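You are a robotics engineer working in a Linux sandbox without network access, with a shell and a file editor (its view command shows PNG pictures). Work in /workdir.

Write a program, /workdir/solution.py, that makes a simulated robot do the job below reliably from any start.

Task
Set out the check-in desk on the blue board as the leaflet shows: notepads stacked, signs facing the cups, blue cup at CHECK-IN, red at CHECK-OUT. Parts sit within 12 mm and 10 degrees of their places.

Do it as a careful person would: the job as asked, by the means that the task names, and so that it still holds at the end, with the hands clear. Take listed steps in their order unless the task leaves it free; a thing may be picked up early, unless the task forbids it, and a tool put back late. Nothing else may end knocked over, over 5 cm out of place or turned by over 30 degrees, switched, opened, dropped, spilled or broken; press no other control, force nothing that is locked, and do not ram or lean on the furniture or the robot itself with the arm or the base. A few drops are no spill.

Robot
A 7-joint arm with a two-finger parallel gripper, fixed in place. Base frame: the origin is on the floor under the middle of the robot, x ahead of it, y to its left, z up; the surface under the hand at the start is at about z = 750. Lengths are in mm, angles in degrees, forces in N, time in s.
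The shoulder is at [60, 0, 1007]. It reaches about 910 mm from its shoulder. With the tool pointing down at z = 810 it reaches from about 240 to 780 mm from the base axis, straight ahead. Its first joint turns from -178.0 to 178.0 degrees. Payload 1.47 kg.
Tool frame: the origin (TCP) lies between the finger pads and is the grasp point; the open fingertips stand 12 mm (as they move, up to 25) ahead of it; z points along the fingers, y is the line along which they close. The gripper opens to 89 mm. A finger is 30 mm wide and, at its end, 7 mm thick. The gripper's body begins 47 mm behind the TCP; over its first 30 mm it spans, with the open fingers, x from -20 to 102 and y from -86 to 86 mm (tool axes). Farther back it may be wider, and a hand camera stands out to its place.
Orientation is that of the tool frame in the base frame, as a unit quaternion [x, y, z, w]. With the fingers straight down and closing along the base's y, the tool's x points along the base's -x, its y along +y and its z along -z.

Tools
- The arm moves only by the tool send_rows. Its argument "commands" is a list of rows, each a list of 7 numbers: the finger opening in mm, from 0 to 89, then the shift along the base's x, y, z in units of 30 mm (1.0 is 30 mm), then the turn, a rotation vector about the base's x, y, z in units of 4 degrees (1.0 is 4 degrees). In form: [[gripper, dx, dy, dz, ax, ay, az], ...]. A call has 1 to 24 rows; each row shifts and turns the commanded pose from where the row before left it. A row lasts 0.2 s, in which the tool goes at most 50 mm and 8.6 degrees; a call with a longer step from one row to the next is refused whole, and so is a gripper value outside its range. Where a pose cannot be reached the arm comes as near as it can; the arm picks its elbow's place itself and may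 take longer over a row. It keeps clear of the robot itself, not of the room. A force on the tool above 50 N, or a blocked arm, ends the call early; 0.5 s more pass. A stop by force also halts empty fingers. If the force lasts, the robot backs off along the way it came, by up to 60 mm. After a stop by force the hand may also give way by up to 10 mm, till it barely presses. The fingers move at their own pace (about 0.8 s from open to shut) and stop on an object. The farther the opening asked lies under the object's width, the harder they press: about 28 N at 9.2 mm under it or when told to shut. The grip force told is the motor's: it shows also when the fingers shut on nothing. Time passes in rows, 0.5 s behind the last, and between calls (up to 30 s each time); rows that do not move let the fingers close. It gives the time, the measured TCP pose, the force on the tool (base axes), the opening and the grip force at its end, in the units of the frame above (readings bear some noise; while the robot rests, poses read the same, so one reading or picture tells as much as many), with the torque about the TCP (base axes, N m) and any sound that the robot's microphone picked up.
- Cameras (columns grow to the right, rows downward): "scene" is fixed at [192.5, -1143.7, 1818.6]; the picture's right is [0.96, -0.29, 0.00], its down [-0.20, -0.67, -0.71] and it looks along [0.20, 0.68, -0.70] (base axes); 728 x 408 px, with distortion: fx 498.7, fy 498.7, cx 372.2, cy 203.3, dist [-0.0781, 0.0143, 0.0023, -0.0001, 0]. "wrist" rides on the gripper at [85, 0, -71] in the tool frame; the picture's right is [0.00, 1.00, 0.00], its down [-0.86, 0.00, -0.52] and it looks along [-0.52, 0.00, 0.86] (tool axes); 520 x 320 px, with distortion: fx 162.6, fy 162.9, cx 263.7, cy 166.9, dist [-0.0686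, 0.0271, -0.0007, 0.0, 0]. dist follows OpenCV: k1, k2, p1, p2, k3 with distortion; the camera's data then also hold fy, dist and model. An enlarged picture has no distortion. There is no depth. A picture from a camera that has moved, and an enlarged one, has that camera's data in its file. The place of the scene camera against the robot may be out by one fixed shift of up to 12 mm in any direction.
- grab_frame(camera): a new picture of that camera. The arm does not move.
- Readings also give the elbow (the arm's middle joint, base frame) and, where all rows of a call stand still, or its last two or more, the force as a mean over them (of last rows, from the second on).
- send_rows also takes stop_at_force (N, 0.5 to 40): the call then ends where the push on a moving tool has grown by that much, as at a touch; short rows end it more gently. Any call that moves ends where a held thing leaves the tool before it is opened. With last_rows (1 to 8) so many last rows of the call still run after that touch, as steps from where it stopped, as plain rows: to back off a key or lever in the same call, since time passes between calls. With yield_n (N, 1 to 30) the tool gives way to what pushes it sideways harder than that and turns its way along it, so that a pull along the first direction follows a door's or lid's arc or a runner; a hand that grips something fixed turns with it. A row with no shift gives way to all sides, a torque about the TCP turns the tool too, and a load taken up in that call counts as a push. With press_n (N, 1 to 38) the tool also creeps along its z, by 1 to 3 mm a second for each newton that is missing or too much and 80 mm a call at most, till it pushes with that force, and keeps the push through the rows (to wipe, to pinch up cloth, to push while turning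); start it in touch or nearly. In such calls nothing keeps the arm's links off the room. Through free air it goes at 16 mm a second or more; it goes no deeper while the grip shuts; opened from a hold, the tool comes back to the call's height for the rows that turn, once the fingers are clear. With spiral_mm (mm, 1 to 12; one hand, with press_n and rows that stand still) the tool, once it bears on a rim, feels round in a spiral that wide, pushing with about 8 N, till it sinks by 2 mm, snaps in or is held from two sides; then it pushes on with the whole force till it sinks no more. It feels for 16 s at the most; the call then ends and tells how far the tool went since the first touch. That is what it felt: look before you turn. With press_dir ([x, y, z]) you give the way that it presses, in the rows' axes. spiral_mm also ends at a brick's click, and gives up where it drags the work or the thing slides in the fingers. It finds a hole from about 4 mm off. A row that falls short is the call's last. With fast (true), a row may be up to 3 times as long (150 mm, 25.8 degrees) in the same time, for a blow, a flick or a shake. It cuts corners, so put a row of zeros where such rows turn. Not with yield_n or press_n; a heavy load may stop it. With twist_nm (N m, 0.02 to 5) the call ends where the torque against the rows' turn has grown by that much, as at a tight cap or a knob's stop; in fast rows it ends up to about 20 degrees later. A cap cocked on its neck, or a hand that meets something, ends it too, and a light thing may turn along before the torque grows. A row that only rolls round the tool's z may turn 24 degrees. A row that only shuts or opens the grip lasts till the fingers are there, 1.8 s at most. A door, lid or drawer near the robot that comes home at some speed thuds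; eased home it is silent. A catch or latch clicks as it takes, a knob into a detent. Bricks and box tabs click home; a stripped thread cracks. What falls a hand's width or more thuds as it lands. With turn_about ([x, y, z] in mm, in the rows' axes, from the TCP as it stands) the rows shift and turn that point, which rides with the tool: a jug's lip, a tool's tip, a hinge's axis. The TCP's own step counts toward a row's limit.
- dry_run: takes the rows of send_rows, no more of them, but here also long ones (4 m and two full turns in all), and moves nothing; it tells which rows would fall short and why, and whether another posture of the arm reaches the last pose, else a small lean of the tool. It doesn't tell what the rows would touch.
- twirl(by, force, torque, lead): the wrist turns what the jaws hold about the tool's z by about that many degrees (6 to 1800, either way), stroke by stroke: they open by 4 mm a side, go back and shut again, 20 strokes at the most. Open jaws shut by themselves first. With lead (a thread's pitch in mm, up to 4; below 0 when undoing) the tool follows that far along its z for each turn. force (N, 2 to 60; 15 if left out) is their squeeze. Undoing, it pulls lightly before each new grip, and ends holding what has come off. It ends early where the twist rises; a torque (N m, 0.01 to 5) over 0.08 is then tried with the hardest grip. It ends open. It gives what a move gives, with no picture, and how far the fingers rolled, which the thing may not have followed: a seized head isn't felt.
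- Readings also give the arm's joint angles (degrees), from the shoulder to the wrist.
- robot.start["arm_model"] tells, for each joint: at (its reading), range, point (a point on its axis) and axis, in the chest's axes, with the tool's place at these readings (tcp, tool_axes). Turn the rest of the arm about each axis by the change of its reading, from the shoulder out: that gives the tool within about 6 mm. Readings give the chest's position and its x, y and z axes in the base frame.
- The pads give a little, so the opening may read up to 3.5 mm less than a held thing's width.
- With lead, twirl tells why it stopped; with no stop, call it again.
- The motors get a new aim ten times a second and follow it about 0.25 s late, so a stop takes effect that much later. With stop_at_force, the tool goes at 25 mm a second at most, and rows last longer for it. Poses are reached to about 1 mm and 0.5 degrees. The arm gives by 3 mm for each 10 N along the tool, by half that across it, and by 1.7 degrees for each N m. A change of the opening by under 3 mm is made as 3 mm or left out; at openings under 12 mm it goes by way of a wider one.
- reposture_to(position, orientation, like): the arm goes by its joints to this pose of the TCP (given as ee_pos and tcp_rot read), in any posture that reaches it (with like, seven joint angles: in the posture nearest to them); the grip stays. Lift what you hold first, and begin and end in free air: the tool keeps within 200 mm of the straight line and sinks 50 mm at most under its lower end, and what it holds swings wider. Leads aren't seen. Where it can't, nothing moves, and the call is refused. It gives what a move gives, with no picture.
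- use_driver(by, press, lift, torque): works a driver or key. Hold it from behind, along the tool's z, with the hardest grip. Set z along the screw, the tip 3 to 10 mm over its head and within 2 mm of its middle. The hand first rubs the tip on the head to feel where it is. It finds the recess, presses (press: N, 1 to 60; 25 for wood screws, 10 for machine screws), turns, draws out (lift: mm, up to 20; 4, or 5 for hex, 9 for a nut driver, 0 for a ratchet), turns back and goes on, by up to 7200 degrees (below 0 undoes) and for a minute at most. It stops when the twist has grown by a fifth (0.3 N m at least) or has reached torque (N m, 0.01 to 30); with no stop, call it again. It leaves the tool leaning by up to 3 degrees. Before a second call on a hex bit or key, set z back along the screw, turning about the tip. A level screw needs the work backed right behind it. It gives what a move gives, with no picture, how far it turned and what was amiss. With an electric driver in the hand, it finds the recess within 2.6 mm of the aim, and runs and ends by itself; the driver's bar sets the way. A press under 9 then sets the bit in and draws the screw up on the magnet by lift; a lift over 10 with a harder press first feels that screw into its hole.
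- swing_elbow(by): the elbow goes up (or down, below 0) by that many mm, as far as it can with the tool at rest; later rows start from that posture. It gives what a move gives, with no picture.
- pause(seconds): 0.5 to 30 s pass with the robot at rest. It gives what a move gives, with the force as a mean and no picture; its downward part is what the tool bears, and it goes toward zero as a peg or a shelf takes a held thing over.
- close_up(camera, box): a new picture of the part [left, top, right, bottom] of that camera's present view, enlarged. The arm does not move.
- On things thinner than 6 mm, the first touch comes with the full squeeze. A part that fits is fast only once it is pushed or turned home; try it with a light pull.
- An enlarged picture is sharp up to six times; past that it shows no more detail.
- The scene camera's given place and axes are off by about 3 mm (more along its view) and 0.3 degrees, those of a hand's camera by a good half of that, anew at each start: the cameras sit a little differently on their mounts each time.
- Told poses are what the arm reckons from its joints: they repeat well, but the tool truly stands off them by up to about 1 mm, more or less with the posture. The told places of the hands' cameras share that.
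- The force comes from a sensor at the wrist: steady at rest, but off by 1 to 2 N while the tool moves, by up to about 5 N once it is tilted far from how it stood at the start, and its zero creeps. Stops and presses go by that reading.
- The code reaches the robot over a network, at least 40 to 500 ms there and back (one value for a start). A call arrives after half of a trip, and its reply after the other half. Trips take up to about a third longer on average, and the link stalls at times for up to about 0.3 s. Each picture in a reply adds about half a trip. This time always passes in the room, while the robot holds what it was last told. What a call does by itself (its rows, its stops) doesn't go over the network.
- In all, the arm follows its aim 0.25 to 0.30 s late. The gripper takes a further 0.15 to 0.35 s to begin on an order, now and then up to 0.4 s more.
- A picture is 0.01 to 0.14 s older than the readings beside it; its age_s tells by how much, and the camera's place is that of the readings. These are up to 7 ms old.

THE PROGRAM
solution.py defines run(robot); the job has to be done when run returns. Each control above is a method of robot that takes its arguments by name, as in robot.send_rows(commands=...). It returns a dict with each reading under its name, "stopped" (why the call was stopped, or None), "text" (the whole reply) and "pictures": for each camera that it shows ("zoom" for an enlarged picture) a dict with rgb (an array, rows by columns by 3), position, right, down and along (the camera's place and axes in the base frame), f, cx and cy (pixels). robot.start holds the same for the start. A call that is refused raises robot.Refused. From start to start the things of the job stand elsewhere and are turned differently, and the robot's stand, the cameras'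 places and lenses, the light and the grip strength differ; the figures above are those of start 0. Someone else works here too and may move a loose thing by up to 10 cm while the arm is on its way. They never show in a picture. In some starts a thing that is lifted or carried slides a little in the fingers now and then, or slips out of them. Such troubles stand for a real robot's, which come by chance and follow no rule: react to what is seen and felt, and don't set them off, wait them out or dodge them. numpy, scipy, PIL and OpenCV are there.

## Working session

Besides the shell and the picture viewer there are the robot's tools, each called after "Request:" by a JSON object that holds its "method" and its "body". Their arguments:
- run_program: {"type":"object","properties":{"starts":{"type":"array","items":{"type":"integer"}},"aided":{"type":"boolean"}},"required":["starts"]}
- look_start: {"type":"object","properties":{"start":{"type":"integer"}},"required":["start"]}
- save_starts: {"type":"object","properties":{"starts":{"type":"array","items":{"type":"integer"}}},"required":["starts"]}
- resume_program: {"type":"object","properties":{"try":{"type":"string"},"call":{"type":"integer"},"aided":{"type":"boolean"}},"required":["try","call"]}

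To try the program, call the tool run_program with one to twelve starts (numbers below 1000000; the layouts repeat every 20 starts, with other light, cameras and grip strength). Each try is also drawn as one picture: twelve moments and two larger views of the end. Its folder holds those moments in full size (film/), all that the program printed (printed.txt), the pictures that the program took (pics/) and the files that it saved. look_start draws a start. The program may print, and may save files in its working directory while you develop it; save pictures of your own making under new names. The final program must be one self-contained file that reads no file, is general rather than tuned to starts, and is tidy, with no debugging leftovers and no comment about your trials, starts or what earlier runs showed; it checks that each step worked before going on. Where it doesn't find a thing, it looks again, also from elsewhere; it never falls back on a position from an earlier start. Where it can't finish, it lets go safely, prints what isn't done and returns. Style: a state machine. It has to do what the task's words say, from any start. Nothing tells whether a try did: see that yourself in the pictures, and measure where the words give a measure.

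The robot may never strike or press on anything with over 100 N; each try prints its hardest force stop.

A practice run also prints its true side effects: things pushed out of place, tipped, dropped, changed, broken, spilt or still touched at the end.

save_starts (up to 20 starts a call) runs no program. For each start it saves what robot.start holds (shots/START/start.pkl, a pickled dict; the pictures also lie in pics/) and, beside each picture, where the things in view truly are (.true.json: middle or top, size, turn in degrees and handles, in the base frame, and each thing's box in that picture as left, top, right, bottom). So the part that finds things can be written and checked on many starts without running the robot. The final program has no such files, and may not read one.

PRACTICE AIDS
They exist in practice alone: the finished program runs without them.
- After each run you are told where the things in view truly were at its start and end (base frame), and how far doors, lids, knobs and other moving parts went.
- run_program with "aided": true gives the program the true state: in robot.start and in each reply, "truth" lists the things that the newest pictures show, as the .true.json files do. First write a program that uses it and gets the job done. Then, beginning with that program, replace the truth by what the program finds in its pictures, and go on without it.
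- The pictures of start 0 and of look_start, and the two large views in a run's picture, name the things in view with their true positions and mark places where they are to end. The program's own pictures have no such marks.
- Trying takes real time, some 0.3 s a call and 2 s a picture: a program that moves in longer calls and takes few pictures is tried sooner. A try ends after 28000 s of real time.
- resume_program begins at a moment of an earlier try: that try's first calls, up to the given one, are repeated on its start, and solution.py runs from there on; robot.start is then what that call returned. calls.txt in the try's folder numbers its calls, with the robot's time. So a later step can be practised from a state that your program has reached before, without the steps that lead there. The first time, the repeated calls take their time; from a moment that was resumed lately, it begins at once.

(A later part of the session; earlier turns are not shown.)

```bash
cd /workdir; cat src/b_plan.py
```

```text
# --------------------------------------------------------------------------
# Grasps and paths
# --------------------------------------------------------------------------


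EVERY_WAY = range(0, 360, 15)
LYING = 86   # the tilt of a slightly tapered part on its side


@dataclass
class Grasp:
    """One way to take and set down a part. Frames are the tool's, relative to the part at rest."""
    way_in: list          # the hovering place, the place round the part, and any move before the jaws shut
    hold: np.ndarray      # relative to the part while it is carried
    landing: np.ndarray   # where the part touches down
    way_out: list         # after the jaws have opened
    opening: float        # on the way in
    squeeze: float        # the opening asked while the part is held
    release: float        # on the way out
    width: tuple          # the range that the opening reads while the part is held
    cost: float = 0.0


def plain_grasp(hold, rise, opening, squeeze, width, cost):
    """The hand comes and goes straight over the part; a steep one comes along its fingers, as the part may be lying."""
    above = shift(0, 0, rise) @ hold
    hover = hold @ shift(0, 0, -rise) if hold[2, 2] > -0.75 else above
    return Grasp([hover, hold], hold, hold, [above], opening, squeeze, opening, width, cost)


def wall_grasps(leans, radius, height, depth, taper, opening, width):
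    """Pinches of a round wall, one finger inside, the tips `depth` below the rim."""
    grasps = []
    for heading, side, (lean, roll) in itertools.product(EVERY_WAY, (1, -1), leans):
        hold = (turn("z", heading) @ shift(0, side * radius, height) @ turn("x", -side * taper)
                @ shift(0, 0, -depth / 2) @ leaning(0, lean, roll) @ shift(0, 0, depth / 2 - fingertip(0)))
        grasps.append(plain_grasp(hold, depth + 45, opening, 0, width, lean / 8))
    return grasps


def outer_grasps(leans, height, bite, size, opening, squeeze, rise, headings=EVERY_WAY, along=(0,)):
    """Grips across a part that bear at `height`, with the tips `bite` beyond that."""
    return [plain_grasp(turn("z", heading) @ shift(x, 0, height) @ leaning(0, lean, roll) @ shift(0, 0, bite - fingertip(size)),
                        rise, opening, squeeze, (squeeze - 2, size + 5), lean / 8 + abs(x) / 10)
            for heading, (lean, roll), x in itertools.product(headings, leans, along)]


def end_grasps():
    """Grips for a lying holder, from its rim to its floor."""
    return [plain_grasp(turn("z", heading) @ shift(14, 0, 15.5) @ turn("y", 90) @ leaning(side, lean) @ shift(0, 0, -fingertip(31)),
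                        55, 44, 21, (27, 36), 8 + lean / 8)
            for heading, side, lean in itertools.product(EVERY_WAY, (90, -90), (0, 20))]


def dearer(grasps, cost):
    return [replace(grasp, cost=grasp.cost + cost) for grasp in grasps]


def with_narrow(grasps, opening):
    """The grasps, and each once more for a cramped spot, with the jaws only just wide enough."""
    return grasps + dearer([replace(grasp, opening=opening) for grasp in grasps], 10)


def tipping_grasps():
    """Grips for an eraser on its side. It is set on an edge, tilted so far that it drops onto its felt."""
    grasps = []
    for side, heading, lean in itertools.product((1, -1), (0, 180), (0, 15, 30)):
        hold = shift(0, side * 19, 19) @ turn("x", -side * 90) @ leaning(heading, lean) @ shift(0, 0, 8 - fingertip(38))
        landing = shift(0, -side * 26) @ turn("x", side * 40) @ shift(0, side * 26) @ hold
        grasps.append(Grasp([hold @ shift(0, 0, -60), hold], hold, landing, [landing @ shift(0, 0, -50)],
                            58, 26, 48, (28, 43), 10 + lean / 8))
    return grasps


def sign_grasps():
    """Pinches of the sign's face; the card is never squeezed edge to edge.

    Where the arm cannot reach along the face's slope, the closing jaws tip the sign onto its front edge."""
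    grasps = []
    for tip, along, slant, side in itertools.product((0, 17, 34), range(-75, 76, 25), (0, 15, 30, 45, 55), (1, -1)):
        on_face = shift(0, along, SIGN_FACE - 12) @ leaning(90 * side, slant) @ shift(0, 0, 8 - fingertip(0))
        face, tipped = (shift(-SIGN_DEPTH / 2) @ turn("y", SIGN_LEAN - t) for t in (0, tip))
        hold, entry = face @ on_face, tipped @ on_face
        landing = shift(SIGN_SAG) @ hold
        opening = 22 + 1.8 * SIGN_FACE * np.sin(np.radians(tip))
        grasps.append(Grasp([shift(*tipped[:3, 2] * 65) @ entry, entry], hold, landing, [shift(*face[:3, 2] * 65) @ landing],
                            opening, 0, 20, (0.25, 4), abs(along) / 20 + slant / 15 + tip / 6))
    return grasps


def notepad_grasps(overhang):
    """Pinches of the notepad's near edge, which is set down `overhang` short of its place.

    The hand is too deep to lie level over the desk. It comes in pitched down and lifts the edge on its
    lower finger till pad and jaws are parallel; it sets the far edge down first and rolls out the same way."""
    grasps = []
    for lift, pitch, skew, roll in itertools.product((12, 19), (12, 20), (0, -15, 15, -28, 28, -38, 38), (90, -90)):
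        def jaws(angle, under):
            """The tool, pitched by the angle, with the edge that far under its middle plane."""
            return turn("y", angle) @ shift(0, 0, under) @ leaning(skew, 90, roll) @ shift(0, 0, 32 - fingertip(0))

        def tilted(pivot, angle):
            return shift(pivot - PAD_DEPTH / 2) @ turn("y", angle) @ shift(-pivot)

        edge = shift(-PAD_DEPTH / 2)
        entry = edge @ jaws(25, 12.5)
        lifted = tilted(PAD_DEPTH / 2 + 60, lift) @ jaws(0, PAD_THICKNESS / 2)
        down = shift(-overhang, 0, 6) @ edge @ jaws(34, 16)
        grasps.append(Grasp([shift(-58, 0, 28) @ entry, entry, lifted], edge @ jaws(0, PAD_THICKNESS / 2),
                            shift(-overhang) @ tilted(PAD_DEPTH, pitch) @ jaws(0, PAD_THICKNESS / 2),
                            [down, shift(-14) @ down, shift(-50, 0, 12) @ down], 33, 0, 32, (1.5, 9),
                            (lift - 12) / 2 + (pitch - 12) / 6 + skew ** 2 / 200))
    return grasps


def grasps_for(name, kind, fallen):
    def leans(*angles):
        return list(itertools.product(angles, (0, 180) if fallen else (0,)))

    steep = leans(45, 60, 75, 90) if fallen else []
    from_below = leans(90, 105, 120, 135, 155) if fallen else []
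    if kind == "pot":
        return (wall_grasps(leans(0, 12, 24, 34), 44, 100, 30, 3.5, 26, (0.25, 10))
                + wall_grasps(steep[:2], 44, 100, 22, 3.5, 22, (0.25, 12))
                + dearer(outer_grasps(steep[2:] + from_below, 16, 7, 80, 89, 68, 70), 10))
    if kind == "eraser":
        along = (0, -10, 10, -28, 28, -45, 45)
        cramped = outer_grasps(leans(0, 12, 24), 31, 4, 52, 62, 40, 60, (0, 180), along)
        return (outer_grasps(leans(0, 12, 24), 22, 10, 52, 72, 40, 70, (0, 180), along)
                + dearer(cramped, 12) + with_narrow(tipping_grasps(), 46) * fallen)
    if kind == "notepad":
        return notepad_grasps(OVERHANG[name])
    if kind == "sign":
        return sign_grasps()
    if kind == "holder":
        return (with_narrow(outer_grasps(leans(0, 12, 24, 34) + steep, 22, 9, 60, 76, 50, 60)
                            + outer_grasps(from_below, 9, 7, 57, 72, 46, 60), 67)
                + dearer(wall_grasps(leans(0, 12, 24, 34) + steep[:2], 29, 31, 18, 4.5, 20, (0.25, 10)), 10) + end_grasps() * fallen)
    if kind == "gel":
        return (with_narrow(outer_grasps(leans(0, 12, 24, 34), 62, 10, 42, 62, 30, 85)
                            + outer_grasps(steep, 58, 6, 42, 62, 30, 70) + outer_grasps(from_below[:8], 25, 6, 42, 62, 30, 70), 49)
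                + dearer(outer_grasps(leans(0, 12, 24, 34) + steep, 96, 7, 25, 36, 14, 60), 14))
    if name == "red cup" and not fallen:
        return outer_grasps(leans(0), 78.5, 4.5, 66, 80, 56, 45)
    return (with_narrow(outer_grasps(leans(0, 12, 24), 80, 16, 66, 84, 57, 65), 78)
            + with_narrow(outer_grasps(steep, 58, 8, 63, 84, 56, 70), 74)
            + with_narrow(outer_grasps(from_below, 22, 8, 53, 72, 47, 60), 63))


def load_points(kind, grasp):
    """The hand with the part in it."""
    part = hull_points(kind)
    part[:, :3] = apply(inverse(grasp.hold), part[:, :3])
    return np.vstack([hand_points(grasp.width[1]), part])


def through(frames, step=20.0, swing=5.0):
    return frames[:1] + [T for A, B in zip(frames, frames[1:]) for T in line(A, B, step, swing)]


@dataclass
class Plan:
    grasp: Grasp
    goal: np.ndarray      # the part's frame when it is set down; a round part may be turned as suits the arm
    posture: np.ndarray   # at the hovering place
    cost: float


class Planner:
    def __init__(self, model):
        self.model = model

    def arc(self, A, B, bulge):
        """The tool's level way from A to over B, with the wrist going round the robot's column."""
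        wrists = [apply(T, WRIST_IN_TOOL)[:2] - self.model.shoulder[:2] for T in (A, B)]
        radius = [np.hypot(*wrist) for wrist in wrists]
        bearing = [np.arctan2(wrist[1], wrist[0]) for wrist in wrists]
        aside = (B - A)[1::-1, 3] * (1, -1) / (np.linalg.norm((B - A)[:2, 3]) + 50)
        span = max(np.linalg.norm((B - A)[:2, 3]), np.hypot((bearing[1] - bearing[0]) * max(radius), radius[1] - radius[0]))
        n = int(max(np.hypot(span, 2.5 * bulge) / 22, np.linalg.norm(difference(A, B)[1]) / 4, abs(bearing[1] - bearing[0]) * 15, 3))
        spin, frames = wrap(2 * np.degrees(np.arctan2(*Rotation.from_matrix(B[:3, :3] @ A[:3, :3].T).as_quat()[2:]))), []
        for t in np.linspace(0, 1, n + 1):
            t = 0.5 * t + 0.5 * t * t * (3 - 2 * t)
            T = turn("z", t * spin) @ blend(A, turn("z", -spin) @ B, t)
            angle, r = np.interp(t, (0, 1), bearing), np.interp(t, (0, 1), radius)
            wrist = self.model.shoulder[:2] + r * np.array([np.cos(angle), np.sin(angle)]) + bulge * np.sin(np.pi * t) * aside
            T[:3, 3] = *(wrist - (T[:3, :3] @ WRIST_IN_TOOL)[:2]), min(A[2, 3], B[2, 3])
            frames.append(T)
        return np.array(frames)

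    @staticmethod
    def rises(frames, spheres, obstacles, gap):
        """By how much each frame has to be raised for the spheres to clear the obstacles."""
        rises, raised = np.full(len(frames), 256.0), frames.copy()
        for step in (128, 64, 32, 16, 8, 4):
            raised[:, 2, 3] = frames[:, 2, 3] + rises - step
            rises -= step * (clearance(obstacles, raised, spheres) > gap)
        return rises

    def carry(self, A, B, spheres, obstacles, bulge=0, gap=22.0):
        """A way from A to over B that is no higher than the obstacles call for, or None."""
        frames = self.arc(A, B, bulge)
        rises = self.rises(frames, spheres, obstacles, gap)
        if rises.max() == 256:
            return None
        rises[[0, -1]] = np.maximum(rises[[0, -1]], [A[2, 3], B[2, 3]] - frames[0, 2, 3])
        apart = np.abs(np.arange(len(frames))[:, None] - np.arange(len(frames)))
        frames[:, 2, 3] += (rises - 14 * np.clip(apart - 1, 0, None)).max(1)
        return line(A, frames[0], 15)[:-1] + list(frames)

    def lowest_carry(self, A, q, B, kind, grasp, obstacles, gap):
        """Of the ways that the arm can follow from the posture q, the one that keeps the part lowest and nearest to the board."""
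        spheres, board = load_points(kind, grasp), [o for o in obstacles if o[0] == "board"]
        ways = []
        for bulge in (0, -70, 70, -140, 140, -210, 210):
            way = self.carry(A, B, spheres, obstacles, bulge, gap)
            if way is not None and (not bulge or clearance(ROBOT, way, spheres).min() > 25):
                part = (np.array(way) @ inverse(grasp.hold))[:, :3, 3]
                exposure = (part[:, 2] - TABLE + 0.5 * (distance(board, part * (1, 1, 0) + (0, 0, TABLE - 90)) + 60).clip(0)).mean()
                strain = self.strain(way + line(way[-1], B), np.array([q]), obstacles)[0]
                if strain < 100:
                    ways.append((exposure * (0.5 + len(way) / 50) + 2 * strain, way))
        return min(ways, key=lambda way: way[0])[1] if ways else None

    def strain(self, frames, q, obstacles):
        """How hard it is for the arm to follow the frames, from each of the first postures."""
        track, strain = self.model.follow(frames, q)
        forearm, elbow = (gaps.reshape(track.shape[:2]).min(0) for gaps in (
            self.model.forearm_clearance(obstacles + ROBOT, track.reshape(-1, 7)), self.model.elbow_clearance(track.reshape(-1, 7))))
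        return (strain + np.clip(25 - forearm, 0, None) + 100 * (forearm < 3) + np.clip(10 - elbow, 0, None) / 4
                + np.abs(track[..., [4, 6]]).max(0).sum(1) / 100)

    def best_posture(self, frames, obstacles):
        """The first posture from which the arm follows the frames most easily, and its strain."""
        q = self.model.postures(frames[0])
        if not len(q):
            return None, np.inf
        strain = self.strain(frames, q, obstacles)
        return q[strain.argmin()], strain.min()

    def end_cost(self, part, frames, openings, obstacles):
        """For each grasp, how cramped and how awkward the hand is between its two frames at one end of the way."""
        far, near = np.moveaxis(part @ np.array(frames), 1, 0)
        tools = np.stack([far + t * (near - far) for t in (0, 0.4, 0.65, 0.85, 1)], 1)
        wrists = near[:, :3, 3] + near[:, :3, :3] @ WRIST_IN_TOOL - self.model.shoulder
        reach = np.linalg.norm(wrists, axis=1)
        camera_side = (near[:, :2, 0] * wrists[:, :2]).sum(1) / np.linalg.norm(wrists[:, :2], axis=1)
        ground = [o for o in obstacles if o[0] in GROUND]
        things = ROBOT + [o for o in obstacles if o[0] not in GROUND and np.linalg.norm((o[1] - part)[:2, 3]) < 500]
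        gap, free = np.zeros(len(tools)), (reach < 725) & (near[:, 2, 2] < 0.1)
        for these, opening in itertools.product((ground, things), set(openings)):
            some = free & (np.array(openings) == opening)
            gap[some] = clearance(these, tools[some], hand_points(opening)).reshape(-1, tools.shape[1]).min(1)
            free[some] = gap[some] > 1
        return np.clip(20 - gap, 0, None) ** 2 / 20 + np.clip(reach - 640, 0, None) / 10 + 1 - camera_side + 100 * ~free

    def goals(self, part, target):
        """The frames in which the part may end at the target, each with a cost."""
        if part.kind not in ROUND:
            return [(target, 0)]
        if part.fallen:
            return [(target @ turn("z", spin), 0) for spin in range(0, 360, 30)]
        swung = self.model.bearing(target[:3, 3]) - self.model.bearing(part.frame[:3, 3]) + yaw_of(part.frame) - yaw_of(target)
        return [(target @ turn("z", swung + extra), abs(extra) / 60) for extra in (0, -30, 30, -60, 60)]

    def plan(self, desk, part, targets):
        """The grasp and the posture that best suit both ends of the way to one of the targets, or None."""
        source, on_the_way = part.frame, desk.obstacles(desk.moving_with(part))
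        grasps = grasps_for(part.name, part.kind, part.fallen)
        if any(tilt_of(target) > 45 for target in targets):
            grasps = [replace(g, way_out=g.way_in[:1]) for g in grasps]
        first = self.end_cost(source, [g.way_in[:2] for g in grasps], [g.opening for g in grasps], desk.around(part, source))
        first += [g.cost + sum(max(0, 15 - np.linalg.norm(difference(tool, source @ g.hold)[1]) / 3) for tool in part.failures())
                  for g in grasps]
        grasps, first = [g for g, cost in zip(grasps, first) if cost < 100], first[first < 100]
        options = []
        for target in targets if grasps else ():
            at_target = desk.around(part, target)
            for goal, extra in self.goals(part, target):
                last = self.end_cost(goal, [[g.way_out[0], g.landing] for g in grasps], [g.release for g in grasps], at_target)
                options += [(cost, g, goal) for cost, g in zip(first + last + extra, grasps) if cost < 100]
        best = None
        for count, (cost, g, goal) in enumerate(sorted(options, key=lambda option: option[0])[:150]):
            if best and (cost + 3 > best.cost or count >= 40):
                break
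            way = self.carry(source @ g.way_in[-1], goal @ g.landing, load_points(part.kind, g), on_the_way)
            if way is not None:
                frames = (through([source @ T for T in g.way_in]) + way[:-1]
                          + through([way[-1]] + [goal @ T for T in [g.landing] + g.way_out]))
                posture, strain = self.best_posture(frames, on_the_way)
                if strain < 100 and (best is None or cost + strain < best.cost):
                    best = Plan(g, goal, posture, cost + strain)
        DBG("  plan", len(grasps), len(options), best and (round(float(best.cost), 1), round(best.grasp.cost, 1), best.grasp.opening, np.round(best.grasp.hold[:3, 2], 2).tolist(), np.round(best.grasp.hold[:3, 3]).tolist(), best.posture.round().tolist(), best.goal[:3, 3].round().tolist()))
        return best

    def next_move(self, desk, part):
        """A plan that takes the part to its place. Where that is hard, one that stands or lays it in the open."""
        choices = [(0, [desk.target(part)])] if desk.is_ready_for(part) else []
        if part.fallen or not choices:
            spots = desk.spare_spots(part)
            choices.append((20, spots))
            if part.fallen and part.kind in ROUND:
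                attitudes = [(heading, LYING) for heading in (180, 90, -90, 0)] + [(0, 180)] * int(tilt_of(part.frame) > 135)
                choices += [(25, [spot @ resting(desk.look(part), turn("z", self.model.bearing(spot[:3, 3]) + heading) @ turn("y", tilt))])
                            for heading, tilt in attitudes for spot in spots[:2]]
        best = None
        for extra, targets in choices:
            if best and best.cost < extra + 15:
                break
            plan = self.plan(desk, part, targets)
            if plan and tilt_of(plan.goal) > 45:
                extra += self.onward_cost(desk, part, plan.goal, tilt_of(plan.goal) > 135)
            if plan and (best is None or plan.cost + extra < best.cost):
                best = replace(plan, cost=plan.cost + extra)
        return best

    def onward_cost(self, desk, part, frame, inverted):
        """How hard it would be to take the part from the frame to its place."""
        present, part.frame = part.frame, frame
        plan = None if inverted else self.plan(desk, part, [part.place])
        part.frame = present
        return plan.cost if plan else 100 + 200 * inverted

    def swing_is_free(self, q0, q1, spheres, obstacles):
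        """Whether the arm stays clear when its joints go evenly from one posture to the other."""
        q = np.linspace(q0, q1, int(np.abs(q1 - q0).max() / 3) + 2)
        tools, steps = self.model.forward(q)[0], np.arange(len(q))
        to_things, to_robot = (np.minimum(clearance(things, tools, spheres), self.model.forearm_clearance(things, q))
                               for things in (obstacles, ROBOT))
        for gaps, margin in ((to_things, 45), (to_robot, 15), (self.model.elbow_clearance(q), 8)):
            needed = np.minimum(margin, np.minimum(gaps[0] - 3 + 1.5 * steps, gaps[-1] - 3 + 1.5 * steps[::-1]))
            if (gaps < needed).any():
                return False
        return True

    def route(self, start, q0, goal, q1, spheres, obstacles):
        """How far to rise before and to sink after a swing, and the postures that the swing goes through."""
        rises = (0, 50, 100, 160, 220)
        ends = []
        for T, q in ((start, q0), (goal, q1)):
            raised = [(0, q)]
            for rise in rises[1:]:
                (q,), (miss,) = self.model.solve(shift(0, 0, rise) @ T, [q], 12)
                if miss > 2 or self.model.forearm_clearance(ROBOT, q[None])[0] < 5:
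                    break
                raised.append((rise, q))
            ends.append(raised)
        pairs = sorted(itertools.product(*ends), key=lambda pair: pair[0][0] + pair[1][0])
        for share in (None, 0.5, 0.0, 1.0):
            for (up, first), (down, last) in pairs:
                postures = [first, last]
                if share is not None:
                    between = first + share * (last - first)
                    bearing = np.clip(self.model.bearing(blend(start, goal, share)[:3, 3]), -70, 70)
                    postures.insert(1, np.array([bearing, -10, 0, 110, between[4] / 2, 60, between[6]]))
                if all(self.swing_is_free(a, b, spheres, obstacles) for a, b in zip(postures, postures[1:])):
                    return up, postures[1:], down
        return None
```

```bash
cd /workdir; cat src/g_job.py
```

```text
# --------------------------------------------------------------------------
# Taking pictures
# --------------------------------------------------------------------------

# Bearing and radius round the shoulder, height, lean and roll of the tool.
SURVEY = [(25, 290, 1010, 0, -135), (-40, 290, 1010, 0, 135), (-50, 400, 1060, 30, 0),
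          (-8, 560, 1050, 15, 0), (-8, 400, 1070, 35, 0), (40, 400, 1060, 30, 0)]
SECOND_SURVEY = [(60, 380, 1100, 25, 0), (15, 490, 1080, 25, 0), (-30, 490, 1080, 25, 0),
                 (-70, 380, 1100, 25, 0), (-15, 270, 1060, 0, 135)]


class Eyes:
    def __init__(self, robot, arm):
        self.robot, self.arm = robot, arm
        self.cameras = {name: Camera(np.eye(4), np.ones(3, np.float32)) for name in MOUNT_PLAY}
        self.whole = {name: View(robot.start["pictures"][name], camera, []) for name, camera in self.cameras.items()}
        self.mount = inverse(arm.pose) @ self.whole["wrist"].told

    def enlarged(self, name, low, high):
        picture = self.robot.close_up(camera=name, box=np.r_[low, high].tolist())["pictures"]["zoom"]
        bodies = [apply(self.arm.pose, body) for body in hand_bodies(self.arm.width)]
        if name == "scene":
            bodies += arm_bodies(self.arm.model, self.arm.joints)
        return View(picture, self.cameras[name], bodies)

    def view_of(self, name, points):
        """An enlarged picture that takes in the points."""
        whole = self.whole[name]
        frame = self.arm.pose @ self.mount if name == "wrist" else whole.told
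        pixels = np.clip(whole.project(points, frame @ whole.camera.correction), 0, whole.size)
        low, high = pixels.min(0), pixels.max(0)
        half = np.clip(((high - low) / whole.size).max(), 1 / 6, 1) * whole.size / 2
        middle = np.clip((low + high) / 2, half, whole.size - half)
        return self.enlarged(name, middle - half, middle + half)

    def view_round(self, name, points, margin):
        """An enlarged picture of the points and of the desk round them."""
        return self.view_of(name, np.vstack([points + offset for offset in ring(margin, 0)[:-1:9]]))

    def close_look(self, look, frame):
        return [self.view_round(name, apply(frame, np.vstack([piece.corners for piece in look])), 18) for name in self.cameras]

    def sweep(self):
        """What the hand's camera sees beyond the fingers, in three enlarged pictures."""
        size = self.whole["wrist"].size
        return [self.enlarged("wrist", size * (left, 0.08), size * (left + 0.54, 0.62)) for left in (0, 0.23, 0.46)]

    def overview(self):
        return self.view_of("scene", np.array(list(itertools.product((200, 820), (-680, 520), (TABLE, TABLE + 100)))))


# --------------------------------------------------------------------------
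# The job
# --------------------------------------------------------------------------

MAX_TRIES, MAX_SEARCHES, MAX_TROUBLES = 10, 12, 30


class State(Enum):
    SURVEY, CHOOSE, SEARCH, APPROACH, TAKE, CARRY, SET_DOWN, PUSH, VERIFY, RECOVER, INSPECT, FINISH, END = range(13)


class Job:
    """Each state is the method of its name, and returns the next state."""

    def __init__(self, robot):
        self.robot = robot
        self.arm = Arm(robot)
        self.eyes = Eyes(robot, self.arm)
        self.planner = Planner(self.arm.model)
        self.desk = self.part = self.plan = None
        self.holding = False
        self.inspected = False
        self.way_back = []     # frames that lead the empty hand out from among the parts
        self.troubles = 0

    def run(self):
        state = State.SURVEY
        while state is not State.END:
            DBG("STATE", state.name, self.part and self.part.name, self.arm.reading["time"])
            try:
                state = getattr(self, state.name.lower())()
            except (Trouble, self.robot.Refused) as trouble:
                print(f"{state.name.lower()}: {trouble}")
                self.troubles += 1
                state = State.RECOVER if self.troubles < MAX_TROUBLES else State.END if state is State.FINISH else State.FINISH
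        self.report()

    # Moves

    def go(self, goal, step=25.0, swing=5.0, **guard):
        stopped = self.arm.move(goal, step, swing, **guard)
        if stopped or self.arm.misses(goal):
            raise Trouble(stopped or "a pose is out of reach")

    def rise(self, height):
        """Goes straight up till the hand is over the height, or as far as the arm reaches."""
        lowest = apply(self.arm.pose, hand_points(self.arm.width)[:, :3])[:, 2].min()
        for rise in np.arange(height - lowest, 0, -20):
            goal = shift(0, 0, rise) @ self.arm.pose
            if self.arm.model.solve(goal, [self.arm.joints], 15)[1][0] < 2:
                return self.go(goal, 35)

    def route_to(self, goal, posture):
        obstacles = self.desk.obstacles() if self.desk else [("table", shift(0, 0, TABLE + 120))]
        return self.planner.route(self.arm.pose, self.arm.joints, goal, posture, hand_points(self.arm.opening), obstacles)

    def travel(self, goal, posture):
        """Takes the empty hand to a frame in a given posture."""
        arm, route = self.arm, self.route_to(goal, posture)
        if route is None:
            raise Trouble("there is no free way")
        rise, postures, _ = route
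        if rise:
            self.go(shift(0, 0, rise) @ arm.pose, 40)
        for last in postures:
            for q in np.linspace(arm.joints, last, int(np.abs(last - arm.joints).max() / 60) + 2)[1:]:
                frames = arm.model.forward(np.linspace(arm.joints, q, 16)[1:])[0]
                try:
                    stopped = arm.reposture(frames[-1], q)
                except self.robot.Refused:
                    stopped = arm.follow(frames)
                if stopped:
                    raise Trouble(stopped)
        self.go(goal, 30)

    def reach(self, goal):
        posture, _ = self.planner.best_posture([goal], self.desk.obstacles() if self.desk else [])
        if posture is None:
            raise Trouble("a pose is out of reach")
        self.travel(goal, posture)

    # Looking

    def look_from(self, viewpoints):
        self.rise(TABLE + 150)
        views = []
        for bearing, radius, height, lean, roll in viewpoints:
            self.reach(flat(*self.arm.model.shoulder[:2], height, bearing) @ shift(radius) @ leaning(0, lean, roll))
            views += self.eyes.sweep()
        return views + [self.eyes.overview()]

    def look_round(self, point):
        """Views of a spot from above and from three sides, as far as the arm gets there."""
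        self.rise(TABLE + 150)
        point, views = np.r_[point[:2], TABLE + 30], []
        for side, leans in ((-70, (35, 20)), (0, (40, 25)), (70, (35, 20)), (0, (0, 12))):
            goals = [shift(*point) @ leaning(self.arm.model.bearing(point) + side / share, lean) @ shift(-35, 0, -240)
                     for share in (1, 2) for lean in leans]
            for goal in goals:
                posture, strain = self.planner.best_posture([goal], self.desk.obstacles())
                gap = clearance(self.desk.obstacles() + ROBOT, goal, hand_points(self.arm.opening))[0]
                if strain < 30 and gap > 30 and self.route_to(goal, posture):
                    self.travel(goal, posture)
                    views.append(self.eyes.view_round("wrist", point, 210))
                    break
        return views + [self.eyes.view_round("scene", point, 250)]

    def confirm(self, part, within=15.0):
        """Looks at the part from where the hand is, and tells whether it is about where it should be.

        Less will do where an earlier doubt about this very spot has proved groundless."""
        sighting = self.desk.sight(part, self.eyes.close_look(self.desk.look(part), part.frame), part.frame, 10)
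        DBG("  confirm", part.name, sighting.frame, round(sighting.edges, 2), round(sighting.colours, 2), round(sighting.coverage, 2), np.round(part.offset(sighting.frame), 1))
        if sighting.score < CONVINCING / np.sqrt(1 + len(part.failures())) or part.offset(sighting.frame)[0] > within:
            return False
        self.desk.note(part, sighting.frame)
        return True

    def grips(self):
        """Whether the readings tell of the planned part between the fingers; a soft cup may take a moment to settle."""
        low, high = self.plan.grasp.width
        for _ in range(3):
            self.arm.rest()
            if low < self.arm.width < high and self.arm.reading["gripper_force"] > 0.6:
                return True
        return False

    # States

    def survey(self):
        views = []
        for viewpoints in (SURVEY, SECOND_SURVEY):
            views += self.look_from(viewpoints)
            board = find_board(views, self.eyes.cameras)
            if board is not None:
                self.desk = Desk(board)
                self.desk.find(views)
                return State.CHOOSE
        return State.FINISH

    def choose(self):
        desk = self.desk
        if any(not part.located and part.searches < MAX_SEARCHES for part in desk.parts):
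            return State.SEARCH
        for part in desk.parts:
            if part.located and not desk.is_placed(part) and desk.has_base(part):
                part = desk.blocker(part) or part
                if part.tries < MAX_TRIES:
                    self.part, self.inspected = part, False
                    part.tries += 1
                    return State.PUSH if part.needs_a_push() else State.APPROACH
        return State.FINISH if self.inspected else State.INSPECT

    def search(self):
        """Looks round the spot where a part went missing, and at its neighbours; then over the whole desk."""
        desk, views = self.desk, []
        missing = [part for part in desk.parts if not part.located and part.searches < MAX_SEARCHES]
        for part in missing:
            part.searches += 1
        lost = self.part if self.part in missing else missing[0]
        if lost.frame is not None:
            views += self.look_round(lost.frame[:3, 3])
            neighbours = [part for part in desk.parts if part.located and not desk.is_covered(part)
                          and np.linalg.norm((part.frame - lost.frame)[:2, 3]) < 170]
            for part in neighbours:
                part.located = False
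            missing += neighbours
            desk.find(views)
        for viewpoints, needed in ((SURVEY, CONVINCING), (SECOND_SURVEY, POSSIBLE)):
            if not all(part.located for part in missing):
                views += self.look_from(viewpoints)
                desk.find(views, needed)
        for part in missing:
            part.searches += 0 if part.located else MAX_SEARCHES // 2
        return State.CHOOSE

    def approach(self):
        desk, part = self.desk, self.part
        self.plan = self.planner.next_move(desk, part)
        if self.plan is None:
            part.tries += MAX_TRIES // 3
            raise Trouble(f"there is no way to take the {part.name}")
        self.arm.grip(self.plan.grasp.opening)
        self.travel(part.frame @ self.plan.grasp.way_in[0], self.plan.posture)
        if not self.confirm(part):
            raise Trouble(f"the {part.name} has moved")
        return State.TAKE

    def take(self):
        part, grasp = self.part, self.plan.grasp
        self.way_back = [part.frame @ grasp.way_in[0]]
        self.go(self.way_back[0])
        self.go(part.frame @ grasp.way_in[1], 10, stop_at_force=6)
        if not self.confirm(part, 5):
            raise Trouble(f"the {part.name} has moved")
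        for T in grasp.way_in[1:]:
            self.way_back.insert(0, self.arm.pose)
            self.go(part.frame @ T, 4, 2)
        self.arm.grip(grasp.squeeze)
        if not self.grips():
            raise Trouble(f"the fingers did not get the {part.name}")
        self.holding = part.taken = True
        self.desk.nested &= part is not self.desk.red
        return State.CARRY

    def carry(self):
        """Keeps the part low. A notepad may sag, so its way to the rack is felt, and taken higher after a touch."""
        desk, part, grasp = self.desk, self.part, self.plan.grasp
        self.way_back = []
        self.go(shift(0, 0, 15) @ self.arm.pose, 5)
        for gap in (12 if part is desk.red else 22, 70, 120):
            way = self.planner.lowest_carry(self.arm.pose, self.arm.joints, self.plan.goal @ grasp.landing, part.kind, grasp,
                                            desk.obstacles(desk.moving_with(part)), gap)
            if way is None:
                raise Trouble("there is no free way")
            felt = sum(np.linalg.norm((T - way[-1])[:2, 3]) < 200 for T in way[1:]) if part.kind == "notepad" else 0
            stopped = self.arm.follow(way[:len(way) - felt]) or felt and self.arm.follow(way[-felt:], stop_at_force=5)
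            if not self.grips():
                raise Trouble(stopped or f"the {part.name} did not come along")
            if not self.arm.misses(way[-1], 10 if stopped else 30):
                return State.SET_DOWN
        raise Trouble(stopped or "a pose is out of reach")

    def set_down(self):
        desk, part, grasp = self.desk, self.part, self.plan.grasp
        goal = self.plan.goal
        landing = goal @ grasp.landing
        if self.arm.pose[2, 3] > landing[2, 3] + 35:
            self.arm.move(shift(0, 0, 35) @ landing, 15)
        if not self.grips():
            raise Trouble(f"the {part.name} has slipped out")
        self.arm.move(shift(0, 0, -1) @ landing, 5, stop_at_force=3)
        if self.arm.misses(landing, 15 if part.kind == "cup" else 30):
            raise Trouble(f"the {part.name} touched down too early")
        self.arm.grip(grasp.release)
        self.holding = False
        desk.note(part, goal @ shift(-OVERHANG.get(part.name, 0)))
        self.way_back = [goal @ T for T in grasp.way_out]
        self.back_out(5 if part.kind == "notepad" else 15)
        return State.PUSH if part.kind == "notepad" else State.VERIFY

    def back_out(self, step):
        while self.way_back:
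            self.go(self.way_back.pop(0), step, 2.5)

    def push(self):
        """Slides a notepad home against the rack's back with both fingertips, which also squares it."""
        part, opening = self.part, 70
        home = part.place @ shift(-PAD_DEPTH / 2 - FINGER_WIDTH / 2, 0, fingertip(opening) - 3) @ leaning(0, 0)
        short = -(inverse(part.place) @ part.frame)[0, 3]
        start = part.place @ shift(-short - 25) @ inverse(part.place) @ home
        self.reach(shift(0, 0, 100) @ start)
        self.arm.grip(opening)
        self.way_back = [shift(0, 0, 100) @ start]
        self.go(shift(0, 0, 25) @ start)
        self.go(start, 10, stop_at_force=5)
        self.arm.move(blend(start, home, 1.1), 4, stop_at_force=4)
        self.desk.note(part, part.place)
        self.way_back = [blend(self.arm.pose, start, 0.3), shift(0, 0, 100) @ blend(self.arm.pose, start, 0.3)]
        self.back_out(20)
        return State.VERIFY

    def verify(self):
        self.plan = None
        if not self.confirm(self.part):
            self.desk.doubt(self.part)
        return State.CHOOSE

    def recover(self):
        if self.desk is None:
            return State.SURVEY
        if self.plan:
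            self.part.failed += ((self.part.frame, self.part.frame @ self.plan.grasp.hold),)
        if self.holding:
            self.let_go()
        elif self.way_back and self.plan:
            self.arm.grip(self.plan.grasp.opening)
        self.plan = None
        if self.part:
            self.desk.doubt(self.part)
        self.back_out(10)
        return State.CHOOSE

    def let_go(self):
        """Ends a carry that has failed: notes where the part fell, or puts it back."""
        part, grasp = self.part, self.plan.grasp
        self.holding = False
        if self.grips():
            origin = part.frame @ grasp.way_in[-1]
            self.arm.move(shift(0, 0, 25) @ self.arm.pose, 10)
            way = self.planner.carry(self.arm.pose, origin, load_points(part.kind, grasp), self.desk.obstacles(self.desk.moving_with(part)))
            if way is not None and not self.arm.follow(way):
                self.arm.move(shift(0, 0, -1) @ origin, 5, stop_at_force=3)
                self.way_back = [part.frame @ T for T in grasp.way_in[-2::-1]]
            else:
                self.arm.move(shift(0, 0, TABLE - self.arm.pose[2, 3]) @ self.arm.pose, 5, stop_at_force=3)
        if not self.way_back:
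            fallen = self.arm.pose @ inverse(grasp.hold)
            self.desk.note(part, flat(*fallen[:2, 3], self.desk.levels(part.kind, fallen[:3, 3]).min(), yaw_of(fallen)))
        self.arm.grip(grasp.opening)

    def inspect(self):
        self.part = None
        views = self.look_from(SURVEY[::-1])
        for part in [part for part in self.desk.parts if not self.desk.is_covered(part)]:
            part.located = False
        self.desk.find(views)
        self.inspected = True
        return State.CHOOSE

    def finish(self):
        if self.holding:
            self.let_go()
        self.back_out(10)
        self.rise(TABLE + 200)
        return State.END

    def report(self):
        if self.desk is None:
            print("Nothing is done: the board was not found.")
            return
        undone = [part.name for part in self.desk.parts if not self.desk.is_placed(part, 3.5)]
        print("Not in place: " + ", ".join(undone) + "." if undone else "The desk is set out.")


def run(robot):
    Job(robot).run()
```

```bash
cd /workdir; cat src/f_desk.py
```

```text
# --------------------------------------------------------------------------
# What is where on the desk
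# --------------------------------------------------------------------------

POSSIBLE, CONVINCING, SURE = 0.2, 0.3, 0.45
RESTS = {"notepad": PAD_REST, "sign": SIGN_REST}
LEVELS = {"notepad": (PAD_REST, 0, RAIL_HEIGHT, RAIL_HEIGHT + PAD_THICKNESS), "sign": (SIGN_REST, 0)}
BEARERS = {"notepad": ("notepad rest", "rack", "notepad"), "cup": ("holder", "cup")}
TILTS = {"round": [(0, pitch) for pitch in (0, 25, 50, 75, 95, 180)],   # roll and pitch in which fallen parts are looked for
         "eraser": list(itertools.product(range(-90, 91, 30), (-20, 0, 20))) + [(0, pitch) for pitch in (-68, -44, 44, 68)],
         "sign": list(itertools.product(range(-24, 25, 12), range(-66, 45, 22))),
         "notepad": list(itertools.product((-12, 0, 12), repeat=2))}
SLIDES = {"sign": [(0, y) for y in (-50, -25, 25, 50)], "eraser": [(-20, 0), (20, 0)]}   # lengthwise, where edges tell little
GOES_ON = {"upper notepad": "lower notepad", "blue cup": "CHECK-IN holder", "red cup": "CHECK-OUT holder"}


@dataclass(eq=False)
class Part:
    name: str
    kind: str
    place: np.ndarray          # the frame that the leaflet gives it
    origin: np.ndarray = None  # where it was first found
    frame: np.ndarray = None   # where it was last known to be
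    located: bool = False      # whether that is believed to hold now
    taken: bool = False        # whether it has been in the hand
    searches: int = 0
    tries: int = 0
    failed: tuple = ()         # its frame and the tool's in each try that went wrong

    @property
    def fallen(self):
        return self.frame is not None and bool(tilt_of(self.frame) > 3)

    def failures(self):
        """The tool's frames in the tries that failed with the part where it is now."""
        return [tool for frame, tool in self.failed if self.offset(frame)[0] < 15]

    def offset(self, frame):
        """Its distance and its angle from a frame."""
        move, spin = difference(frame, self.frame)
        if self.kind in ROUND:
            return np.linalg.norm(move), tilt_of(inverse(frame) @ self.frame)
        return np.linalg.norm(move), np.linalg.norm(spin)

    def is_home(self, slack=0.0):
        """Whether it was at its place when last seen, with room to spare for errors of sight."""
        if self.frame is None:
            return False
        x, y, z = (self.frame - self.place)[:3, 3]
        return max(np.hypot(x, y), abs(z)) < 8.5 + slack and self.offset(self.place)[1] < 6.5 + slack

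    def needs_a_push(self):
        """Whether it is a notepad that lies on the rack, in line with its place."""
        x, y, z = (inverse(self.place) @ self.frame)[:3, 3]
        return self.kind == "notepad" and x > -90 and abs(y) < 30 and abs(z) < 10 and self.offset(self.place)[1] < 25


class Desk:
    def __init__(self, board):
        self.board = board
        self.parts = [Part(name, kind, board @ shift(*place)) for name, kind, place in LEAFLET]
        self.fixtures = [("table", shift(0, 0, TABLE)), ("board", board), ("rack", board)]
        self.blue, self.red = self.part("blue cup"), self.part("red cup")
        self.nested = False

    def part(self, name):
        return next((part for part in self.parts if part.name == name), None)

    def moving_with(self, part):
        return [self.blue, self.red] if self.nested and part is self.blue else [part]

    def look(self, part):
        if part.kind == "cup" and self.nested:
            return LOOKS["nested " + part.name]
        return LOOKS[part.name if part.name in LOOKS else part.kind]

    def note(self, part, frame):
        part.frame, part.located = frame, True
        if part.kind == "cup" and self.nested:
            other, rise = (self.red, NESTING) if part is self.blue else (self.blue, -NESTING)
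            other.frame, other.located = frame @ shift(0, 0, rise), True
        if part.origin is None:
            part.origin = frame
        if not part.taken and part.kind in RESTS and frame[2, 3] > TABLE + RESTS[part.kind] - 5:
            rest = part.kind + " rest"
            if not any(kind == rest and np.linalg.norm((T - frame)[:3, 3]) < 10 for kind, T in self.fixtures):
                self.fixtures.append((rest, frame))

    def doubt(self, part):
        for doubted in [self.blue, self.red] if part.kind == "cup" else [part]:
            doubted.located = False

    def target(self, part):
        """Where to set the part down: a cup goes where its holder truly stands."""
        if part.kind == "cup":
            return flat(*self.part(GOES_ON[part.name]).frame[:2, 3], part.place[2, 3], yaw_of(part.place))
        return part.place

    def spare_spots(self, part):
        """A few frames, far from other things, at which a part can be stood up."""
        spots = [other.origin[:3, 3] for other in self.parts if other.origin is not None and other.origin[2, 3] < TABLE + 3]
        spots += list(apply(self.board, list(itertools.product((-120, -50, 20), range(-200, 201, 100), [0]))))
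        things = [o for o in self.obstacles(self.moving_with(part)) if o[0] not in GROUND]
        frames = [flat(*spot, yaw) for spot in spots for yaw in ([0] if part.kind in ROUND else range(0, 360, 45))]
        gaps = clearance(things, frames, hull_points(part.kind))
        return [frames[i] for i in np.argsort(-gaps)[:6 if part.kind in ROUND else 40] if gaps[i] > 20]

    def is_placed(self, part, slack=0.0):
        return part.located and part.is_home(slack) and not (part is self.red and self.nested)

    def has_base(self, part):
        return part.name not in GOES_ON or self.is_placed(self.part(GOES_ON[part.name]), 2)

    def blocker(self, part):
        """A stray part that is in the way at this one's place, or None."""
        hull = apply(part.place, hull_points(part.kind)[:, :3])
        strays = [other for other in self.parts if other.located and not other.is_home(2) and other not in self.moving_with(part)]
        return next((other for other in strays if distance([(other.kind, other.frame)], hull).min() < 3), None)

    def is_ready_for(self, part):
        return self.has_base(part) and self.blocker(part) is None

    def is_covered(self, part):
        """Whether the part that belongs on this one lay on it when last seen."""
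        return any(GOES_ON.get(other.name) == part.name and other.frame is not None and part.frame is not None
                   and np.linalg.norm((other.frame - part.frame)[:3, 3]) < 15 for other in self.parts)

    def obstacles(self, without=()):
        """The parts, the fixtures, and the room behind them all that is left to the leaflet."""
        back = max([320] + [apply(inverse(self.board), part.origin[:3, 3])[0] + 45 for part in self.parts
                            if part.kind in ROUND and part.origin is not None])
        return (self.fixtures + [("screen", self.board @ shift(back, 0, -BOARD_THICKNESS) @ turn("y", 27))]
                + [(part.kind, part.frame) for part in self.parts if part.frame is not None and part not in without])

    def around(self, part, frame):
        """The obstacles to the hand while it has the part in this frame; not what bears the part or lies in it."""
        hull = apply(frame, hull_points(part.kind)[:, :3])
        return [o for o in self.obstacles([part]) if o[0] not in BEARERS.get(part.kind, ()) or distance([o], hull).min() > 8]

    def in_front_of(self, part):
        """The pieces of other parts that may hide this one."""
        return [(piece, other.frame) for other in self.parts for piece in self.look(other)
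                if other.located and other is not part and other.kind != "pot"
                and not (self.nested and other.kind == part.kind == "cup")]

    def levels(self, kind, point):
        """The heights at which a part of this kind can stand over a point."""
        on_board = (np.abs(apply(inverse(self.board), point)[:2]) < (200, 270)).all()
        in_holder = kind == "cup" and any(part.kind == "holder" and part.located and np.linalg.norm(part.frame[:2, 3] - point[:2]) < 15
                                          for part in self.parts)
        pads = [part.frame[2, 3] + PAD_THICKNESS for part in self.parts if part.kind == "notepad" != kind and part.located
                and (np.abs(apply(inverse(part.frame), point)[:2]) < (PAD_DEPTH / 2, PAD_WIDTH / 2)).all()]
        ground = max(pads, default=TABLE + BOARD_THICKNESS * on_board + HOLDER_FLOOR * in_holder)
        return ground + np.array(LEVELS.get(kind, [0]))

    def is_vacant(self, part, frame):
        """Whether no other part stands where this one would.

        A cup may stand in a holder and a notepad lie on the other; a sign gives way to what falls on it."""
        core = apply(frame, middle_of(self.look(part)))
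        for other in self.parts:
            if other is part or not other.located or {other.kind, part.kind} == {"cup", "holder"} or other.kind == "sign" != part.kind:
                continue
            if other.kind == part.kind == "notepad":
                if (np.abs(frame - other.frame)[:3, 3] < (40, 40, 4)).all():
                    return False
            elif distance([(other.kind, other.frame)], core) < 3:
                return False
        return True

    def sight(self, part, views, frame, reach=12, play=None):
        tilted = tilt_of(frame) > 3
        swing = reach if play is LOOSE else 7 if tilted or part.kind not in ROUND else 0
        return fit(views, self.look(part), frame, reach, swing, self.in_front_of(part), play or (PROPPED if tilted else SEATED))

    def pin_down(self, part, views, guess):
        """The best sighting near a rough guess, standing level on what is there."""
        rough = self.sight(part, views, guess, play=LEVEL).frame
        levels = self.levels(part.kind, rough[:3, 3])
        best = self.sight(part, views, flat(*rough[:2, 3], levels[np.abs(levels - rough[2, 3]).argmin()], yaw_of(rough)), 8)
        if part.kind == "sign" and best.score > CONVINCING / 3:
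            along = [self.sight(part, views, best.frame @ shift(0, y)) for y in (-40, -20, 20, 40)]
            best = max([best] + along, key=lambda sighting: sighting.score)
        return best

    def merit(self, part, sighting):
        """A sighting's score, less for one that is hardly in view or far from where the part was."""
        way = 0 if part.frame is None else np.linalg.norm((sighting.frame - part.frame)[:2, 3])
        return (sighting.score * self.is_vacant(part, sighting.frame)
                * ramp(sighting.coverage, 0.6, 2.0) * np.interp(way, (120, 320), (1, 0.75)))

    def guesses(self, part, volume, poses, count, near=None):
        places = itertools.islice(volume.places(self.look(part), poses, near), 300)
        return list(itertools.islice((T for T in places if self.is_vacant(part, T)), count))

    def search_standing(self, part, views, volume):
        """Sightings of a part that stands anywhere on the desk."""
        headings = [0] if part.kind in ROUND else range(0, 360, 10)
        poses = [flat(0, 0, TABLE + 2 + level, yaw) for level in LEVELS.get(part.kind, [0])[:2] for yaw in headings]
        found = []
        for guess in self.guesses(part, volume, poses, 25):
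            found.append(self.pin_down(part, views, guess))
            if len(found) >= 5 and any(self.merit(part, s) > SURE for s in found):
                break
        return found

    def search_fallen(self, part, views):
        """Sightings of a part that lies in any way, and on anything, near where it was last."""
        look, last, poses = self.look(part), part.frame[:2, 3], []
        headings = yaw_of(part.frame) + np.arange(-48, 49, 12) if part.kind in RESTS else range(0, 360, 15)
        for heading, (roll, pitch) in itertools.product(headings, TILTS.get(part.kind, TILTS["round"])):
            if pitch % 180 or heading == 0 or part.kind not in ROUND:
                T = resting(look, turn("z", heading) @ turn("x", roll) @ turn("y", pitch))
                poses += [shift(0, 0, TABLE + level) @ T for level in (3, 22, 41)]
        frames = self.guesses(part, ColourVolume(views, last - 220, last + 220), poses, 30, last)
        if part.kind == "sign":   # white on the white desk, it may show by its edges alone
            frames += [flat(*last, TABLE + 2, yaw_of(part.frame)) @ shift(x, y) @ resting(look, turn("y", pitch))
                       for x, y, pitch in itertools.product(range(-72, 73, 18), (-30, 30), (-22, 0))]
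        for reach, kept, slides in ((16, 8, []), (12, 3, SLIDES.get(part.kind, [])), (10, 3, []), (6, 1, [])):
            sightings = [self.sight(part, views, T, reach, LOOSE) for T in frames]
            sightings = sorted(sightings, key=lambda s: -self.merit(part, s))[:kept]
            DBG("  fallen", part.name, [(round(s.edges, 2), round(s.colours, 2), round(tilt_of(s.frame))) for s in sightings])
            frames = [s.frame @ shift(*slide) for s in sightings for slide in [(0, 0)] + slides]
        level = [self.pin_down(part, views, flat(*s.frame[:3, 3], yaw_of(s.frame))) for s in sightings if tilt_of(s.frame) < 10]
        return level + [replace(s, edges=0.9 * s.edges) for s in sightings]

    def locate(self, part, searches, needed):
        """Tries one search after another till one is sure, and notes the best sighting if it scores as needed."""
        found = []
        for search in searches:
            for nested in (True, False) if part is self.blue and not self.red.located else (self.nested and part.kind != "cup",):
                self.nested = nested
                found += [(self.merit(part, s), s, nested) for s in search(part)]
            if any(merit > SURE for merit, _, _ in found):
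                break
        merit, best, self.nested = max(found, key=lambda entry: entry[0], default=(0, None, self.nested))
        DBG("  found?", part.name, len(searches), best and (best.frame[:3, 3].round(1), round(yaw_of(best.frame), 1), round(best.edges, 2), round(best.colours, 2), round(best.coverage, 1), round(tilt_of(best.frame)), self.nested))
        if merit > needed:
            self.note(part, best.frame)

    def find(self, views, needed=CONVINCING):
        """Looks for the parts that are not located: where they were, then standing anywhere, then fallen."""
        volume = cache(lambda: ColourVolume(views, *WORK_AREA))
        searches = [lambda part: [] if part.frame is None else [self.sight(part, views, part.frame)],
                    lambda part: self.search_standing(part, views, volume()),
                    lambda part: [] if part.frame is None else self.search_fallen(part, views)]
        if not (self.red.located and self.blue.located):
            self.doubt(self.blue)
        for count in (1, 3):
            for part in self.parts:
                if not part.located:
                    self.locate(part, searches[:count], needed if count > 1 else CONVINCING if part.is_home() else SURE)
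```

```bash
cd /workdir; kill -- -$(cat /tmp/bash_jobs.1000/3496d4989652/pid) 2>/dev/null; pkill -f mc.py; cat build.sh; cat dev/harness.py; cat dev/sum.py; ./build.sh dev; wc -l solution.py
```

```text
#!/bin/bash
# ./build.sh dev [extra files]  -> solution.py with harness;  ./build.sh final -> stripped
cd /workdir
if [ "$1" = dev ]; then shift; cat src/[a-g]_*.py dev/harness.py "$@" > solution.py
else cat src/[a-g]_*.py | grep -v '^ *DBG(' > solution.py; fi
python3 -m py_compile solution.py && wc -l solution.py


# ---- development harness (never in the final file) ----
import pickle,traceback,time as _time
np.set_printoptions(suppress=True,linewidth=220)
TNAME={'pen pot':'mesh pen pot','eraser':'whiteboard eraser','lower notepad':'yellow notepad','upper notepad':'yellow notepad','CHECK-IN sign':'check-in sign','CHECK-OUT sign':'check-out sign','CHECK-IN holder':'cup holder','CHECK-OUT holder':'cup holder','blue cup':'blue paper cup','red cup':'red paper cup','hand gel':'hand gel'}
H=dict(truth=[],log=[],job=None,state='X x')
def true_error(name,T):
    c=[t for ts in H['truth'][-20:][::-1] for t in ts if t['name']==TNAME[name]]
    if not c: return ''
    newest=[t for ts in H['truth'][-2:] for t in ts if t['name']==TNAME[name]]
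    c=newest if newest and (name[-3:] not in('pad','der') or len({str(t['centre']) for t in newest})>1) else c
    t=min(c,key=lambda t:np.linalg.norm(np.r_[t['centre'][:2],t['foot_top_z'][0]]-T[:3,3]))
    yaw=0 if name[-3:] in('pot','der','cup','gel') else wrap(yaw_of(T)-t['yaw']-90*(name!='eraser'))
    return f"ERR {np.r_[T[:3,3]-np.r_[t['centre'][:2],t['foot_top_z'][0]],yaw].round(1)}"+(f" tilt {t['tilt']}" if t['tilt'] else '')
def DBG(*a):
    if a[0]=='STATE':
        H['state']=f'{a[1]} {a[2]}';j=H['job']
        if j.desk and a[1] in('SEARCH','APPROACH'):
            with open('desks.pkl','ab') as f: pickle.dump(dict(tag=H['state'],n=H.get('n'),nested=j.desk.nested,fixtures=j.desk.fixtures,parts=[dict(p.__dict__) for p in j.desk.parts],q=j.arm.joints,tool=j.arm.pose),f)
    if a[0]=='  confirm': a=a[:2]+(a[2][:3,3].round(1),)+a[3:]+(H['state'].split()[0],true_error(a[1],a[2]))
    if a[0]=='  found?' and a[3]: a=a+(true_error(a[1],flat(*a[3][0],a[3][1])),)
    print(' '.join(str(x) for x in a).replace('np.float64','').replace('array',''))
def keep(e):
    with open('stream.pkl','ab') as f: pickle.dump(e,f)
class Proxy:
    def __init__(s,r): s.r=r;s.start=r.start;s.Refused=r.Refused
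    def __getattr__(s,k):
        def f(**kw):
            out=(k=='send_rows' and 'SABOTAGE' in globals() and SABOTAGE(s.r,kw)) or getattr(s.r,k)(**kw)
            if k=='close_up':
                a=H['job'].arm;H['truth']=H['truth'][-30:]+[out.get('truth',[])];H['n']=H.get('n',0)+1
                keep(dict(tag=H['state'],pic=out['pictures']['zoom'],truth=out.get('truth',[]),tool=a.pose,q=a.joints,width=a.width,time=a.reading['time'],cam=kw['camera']))
            return out
        return f
def run(robot):
    t0=_time.process_time();job=H['job']=Job(Proxy(robot))
    if 'PREPARE' in globals(): PREPARE(job)
    try: job.run()
    except Exception: print(traceback.format_exc())
    pickle.dump(dict(board=job.desk and job.desk.board,cams={k:(c.correction,c.white) for k,c in job.eyes.cameras.items()}),open('log.pkl','wb'))
    print('cpu',round(_time.process_time()-t0),'pictures',H.get('n'),'time',job.arm.reading['time'],'MB',__import__('resource').getrusage(0).ru_maxrss//1000)
    print(' '*2600)
"""python3 sum.py 013 : one line per try"""
import sys,glob,re
def short(s): return s.replace('CHECK-','').replace('the ','').replace('there is ','')
for d in sorted(glob.glob(f'/workdir/runs/{sys.argv[1]}_*'),key=lambda d:int(d.split('start')[1])):
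    t=open(d+'/printed.txt').read().splitlines();ev=[];cur=''
    for l in t:
        if l.startswith('STATE'):
            cur=' '.join(l.split()[2:-1])
            if l.split()[1]=='SEARCH' and ev and (ev[-1].startswith('S:') or ':' not in ev[-1]): ev.append('S:'+cur)
            elif l.split()[1]=='SEARCH' and not ev: ev.append('S:'+cur)
        elif l.startswith('DROPPED'): ev.append('D: '+l[8:l.index('[')]+','.join(sorted(set(re.findall(r'\], (\d+), \[',l)))))
        elif l.startswith('cpu'): ev.append(re.sub('pictures.*time','t',l))
        elif not l.startswith(' ') and not l.startswith('stopped') and 'on purpose' not in l: ev.append((f'[{cur}] ' if 'stopped' in l else '')+re.sub(r'; the commanded.*|stopped in row \d+: ','',l)[:110])
    print(d.split('start')[-1],short(' | '.join(ev)))
2012 solution.py
2012 solution.py
```

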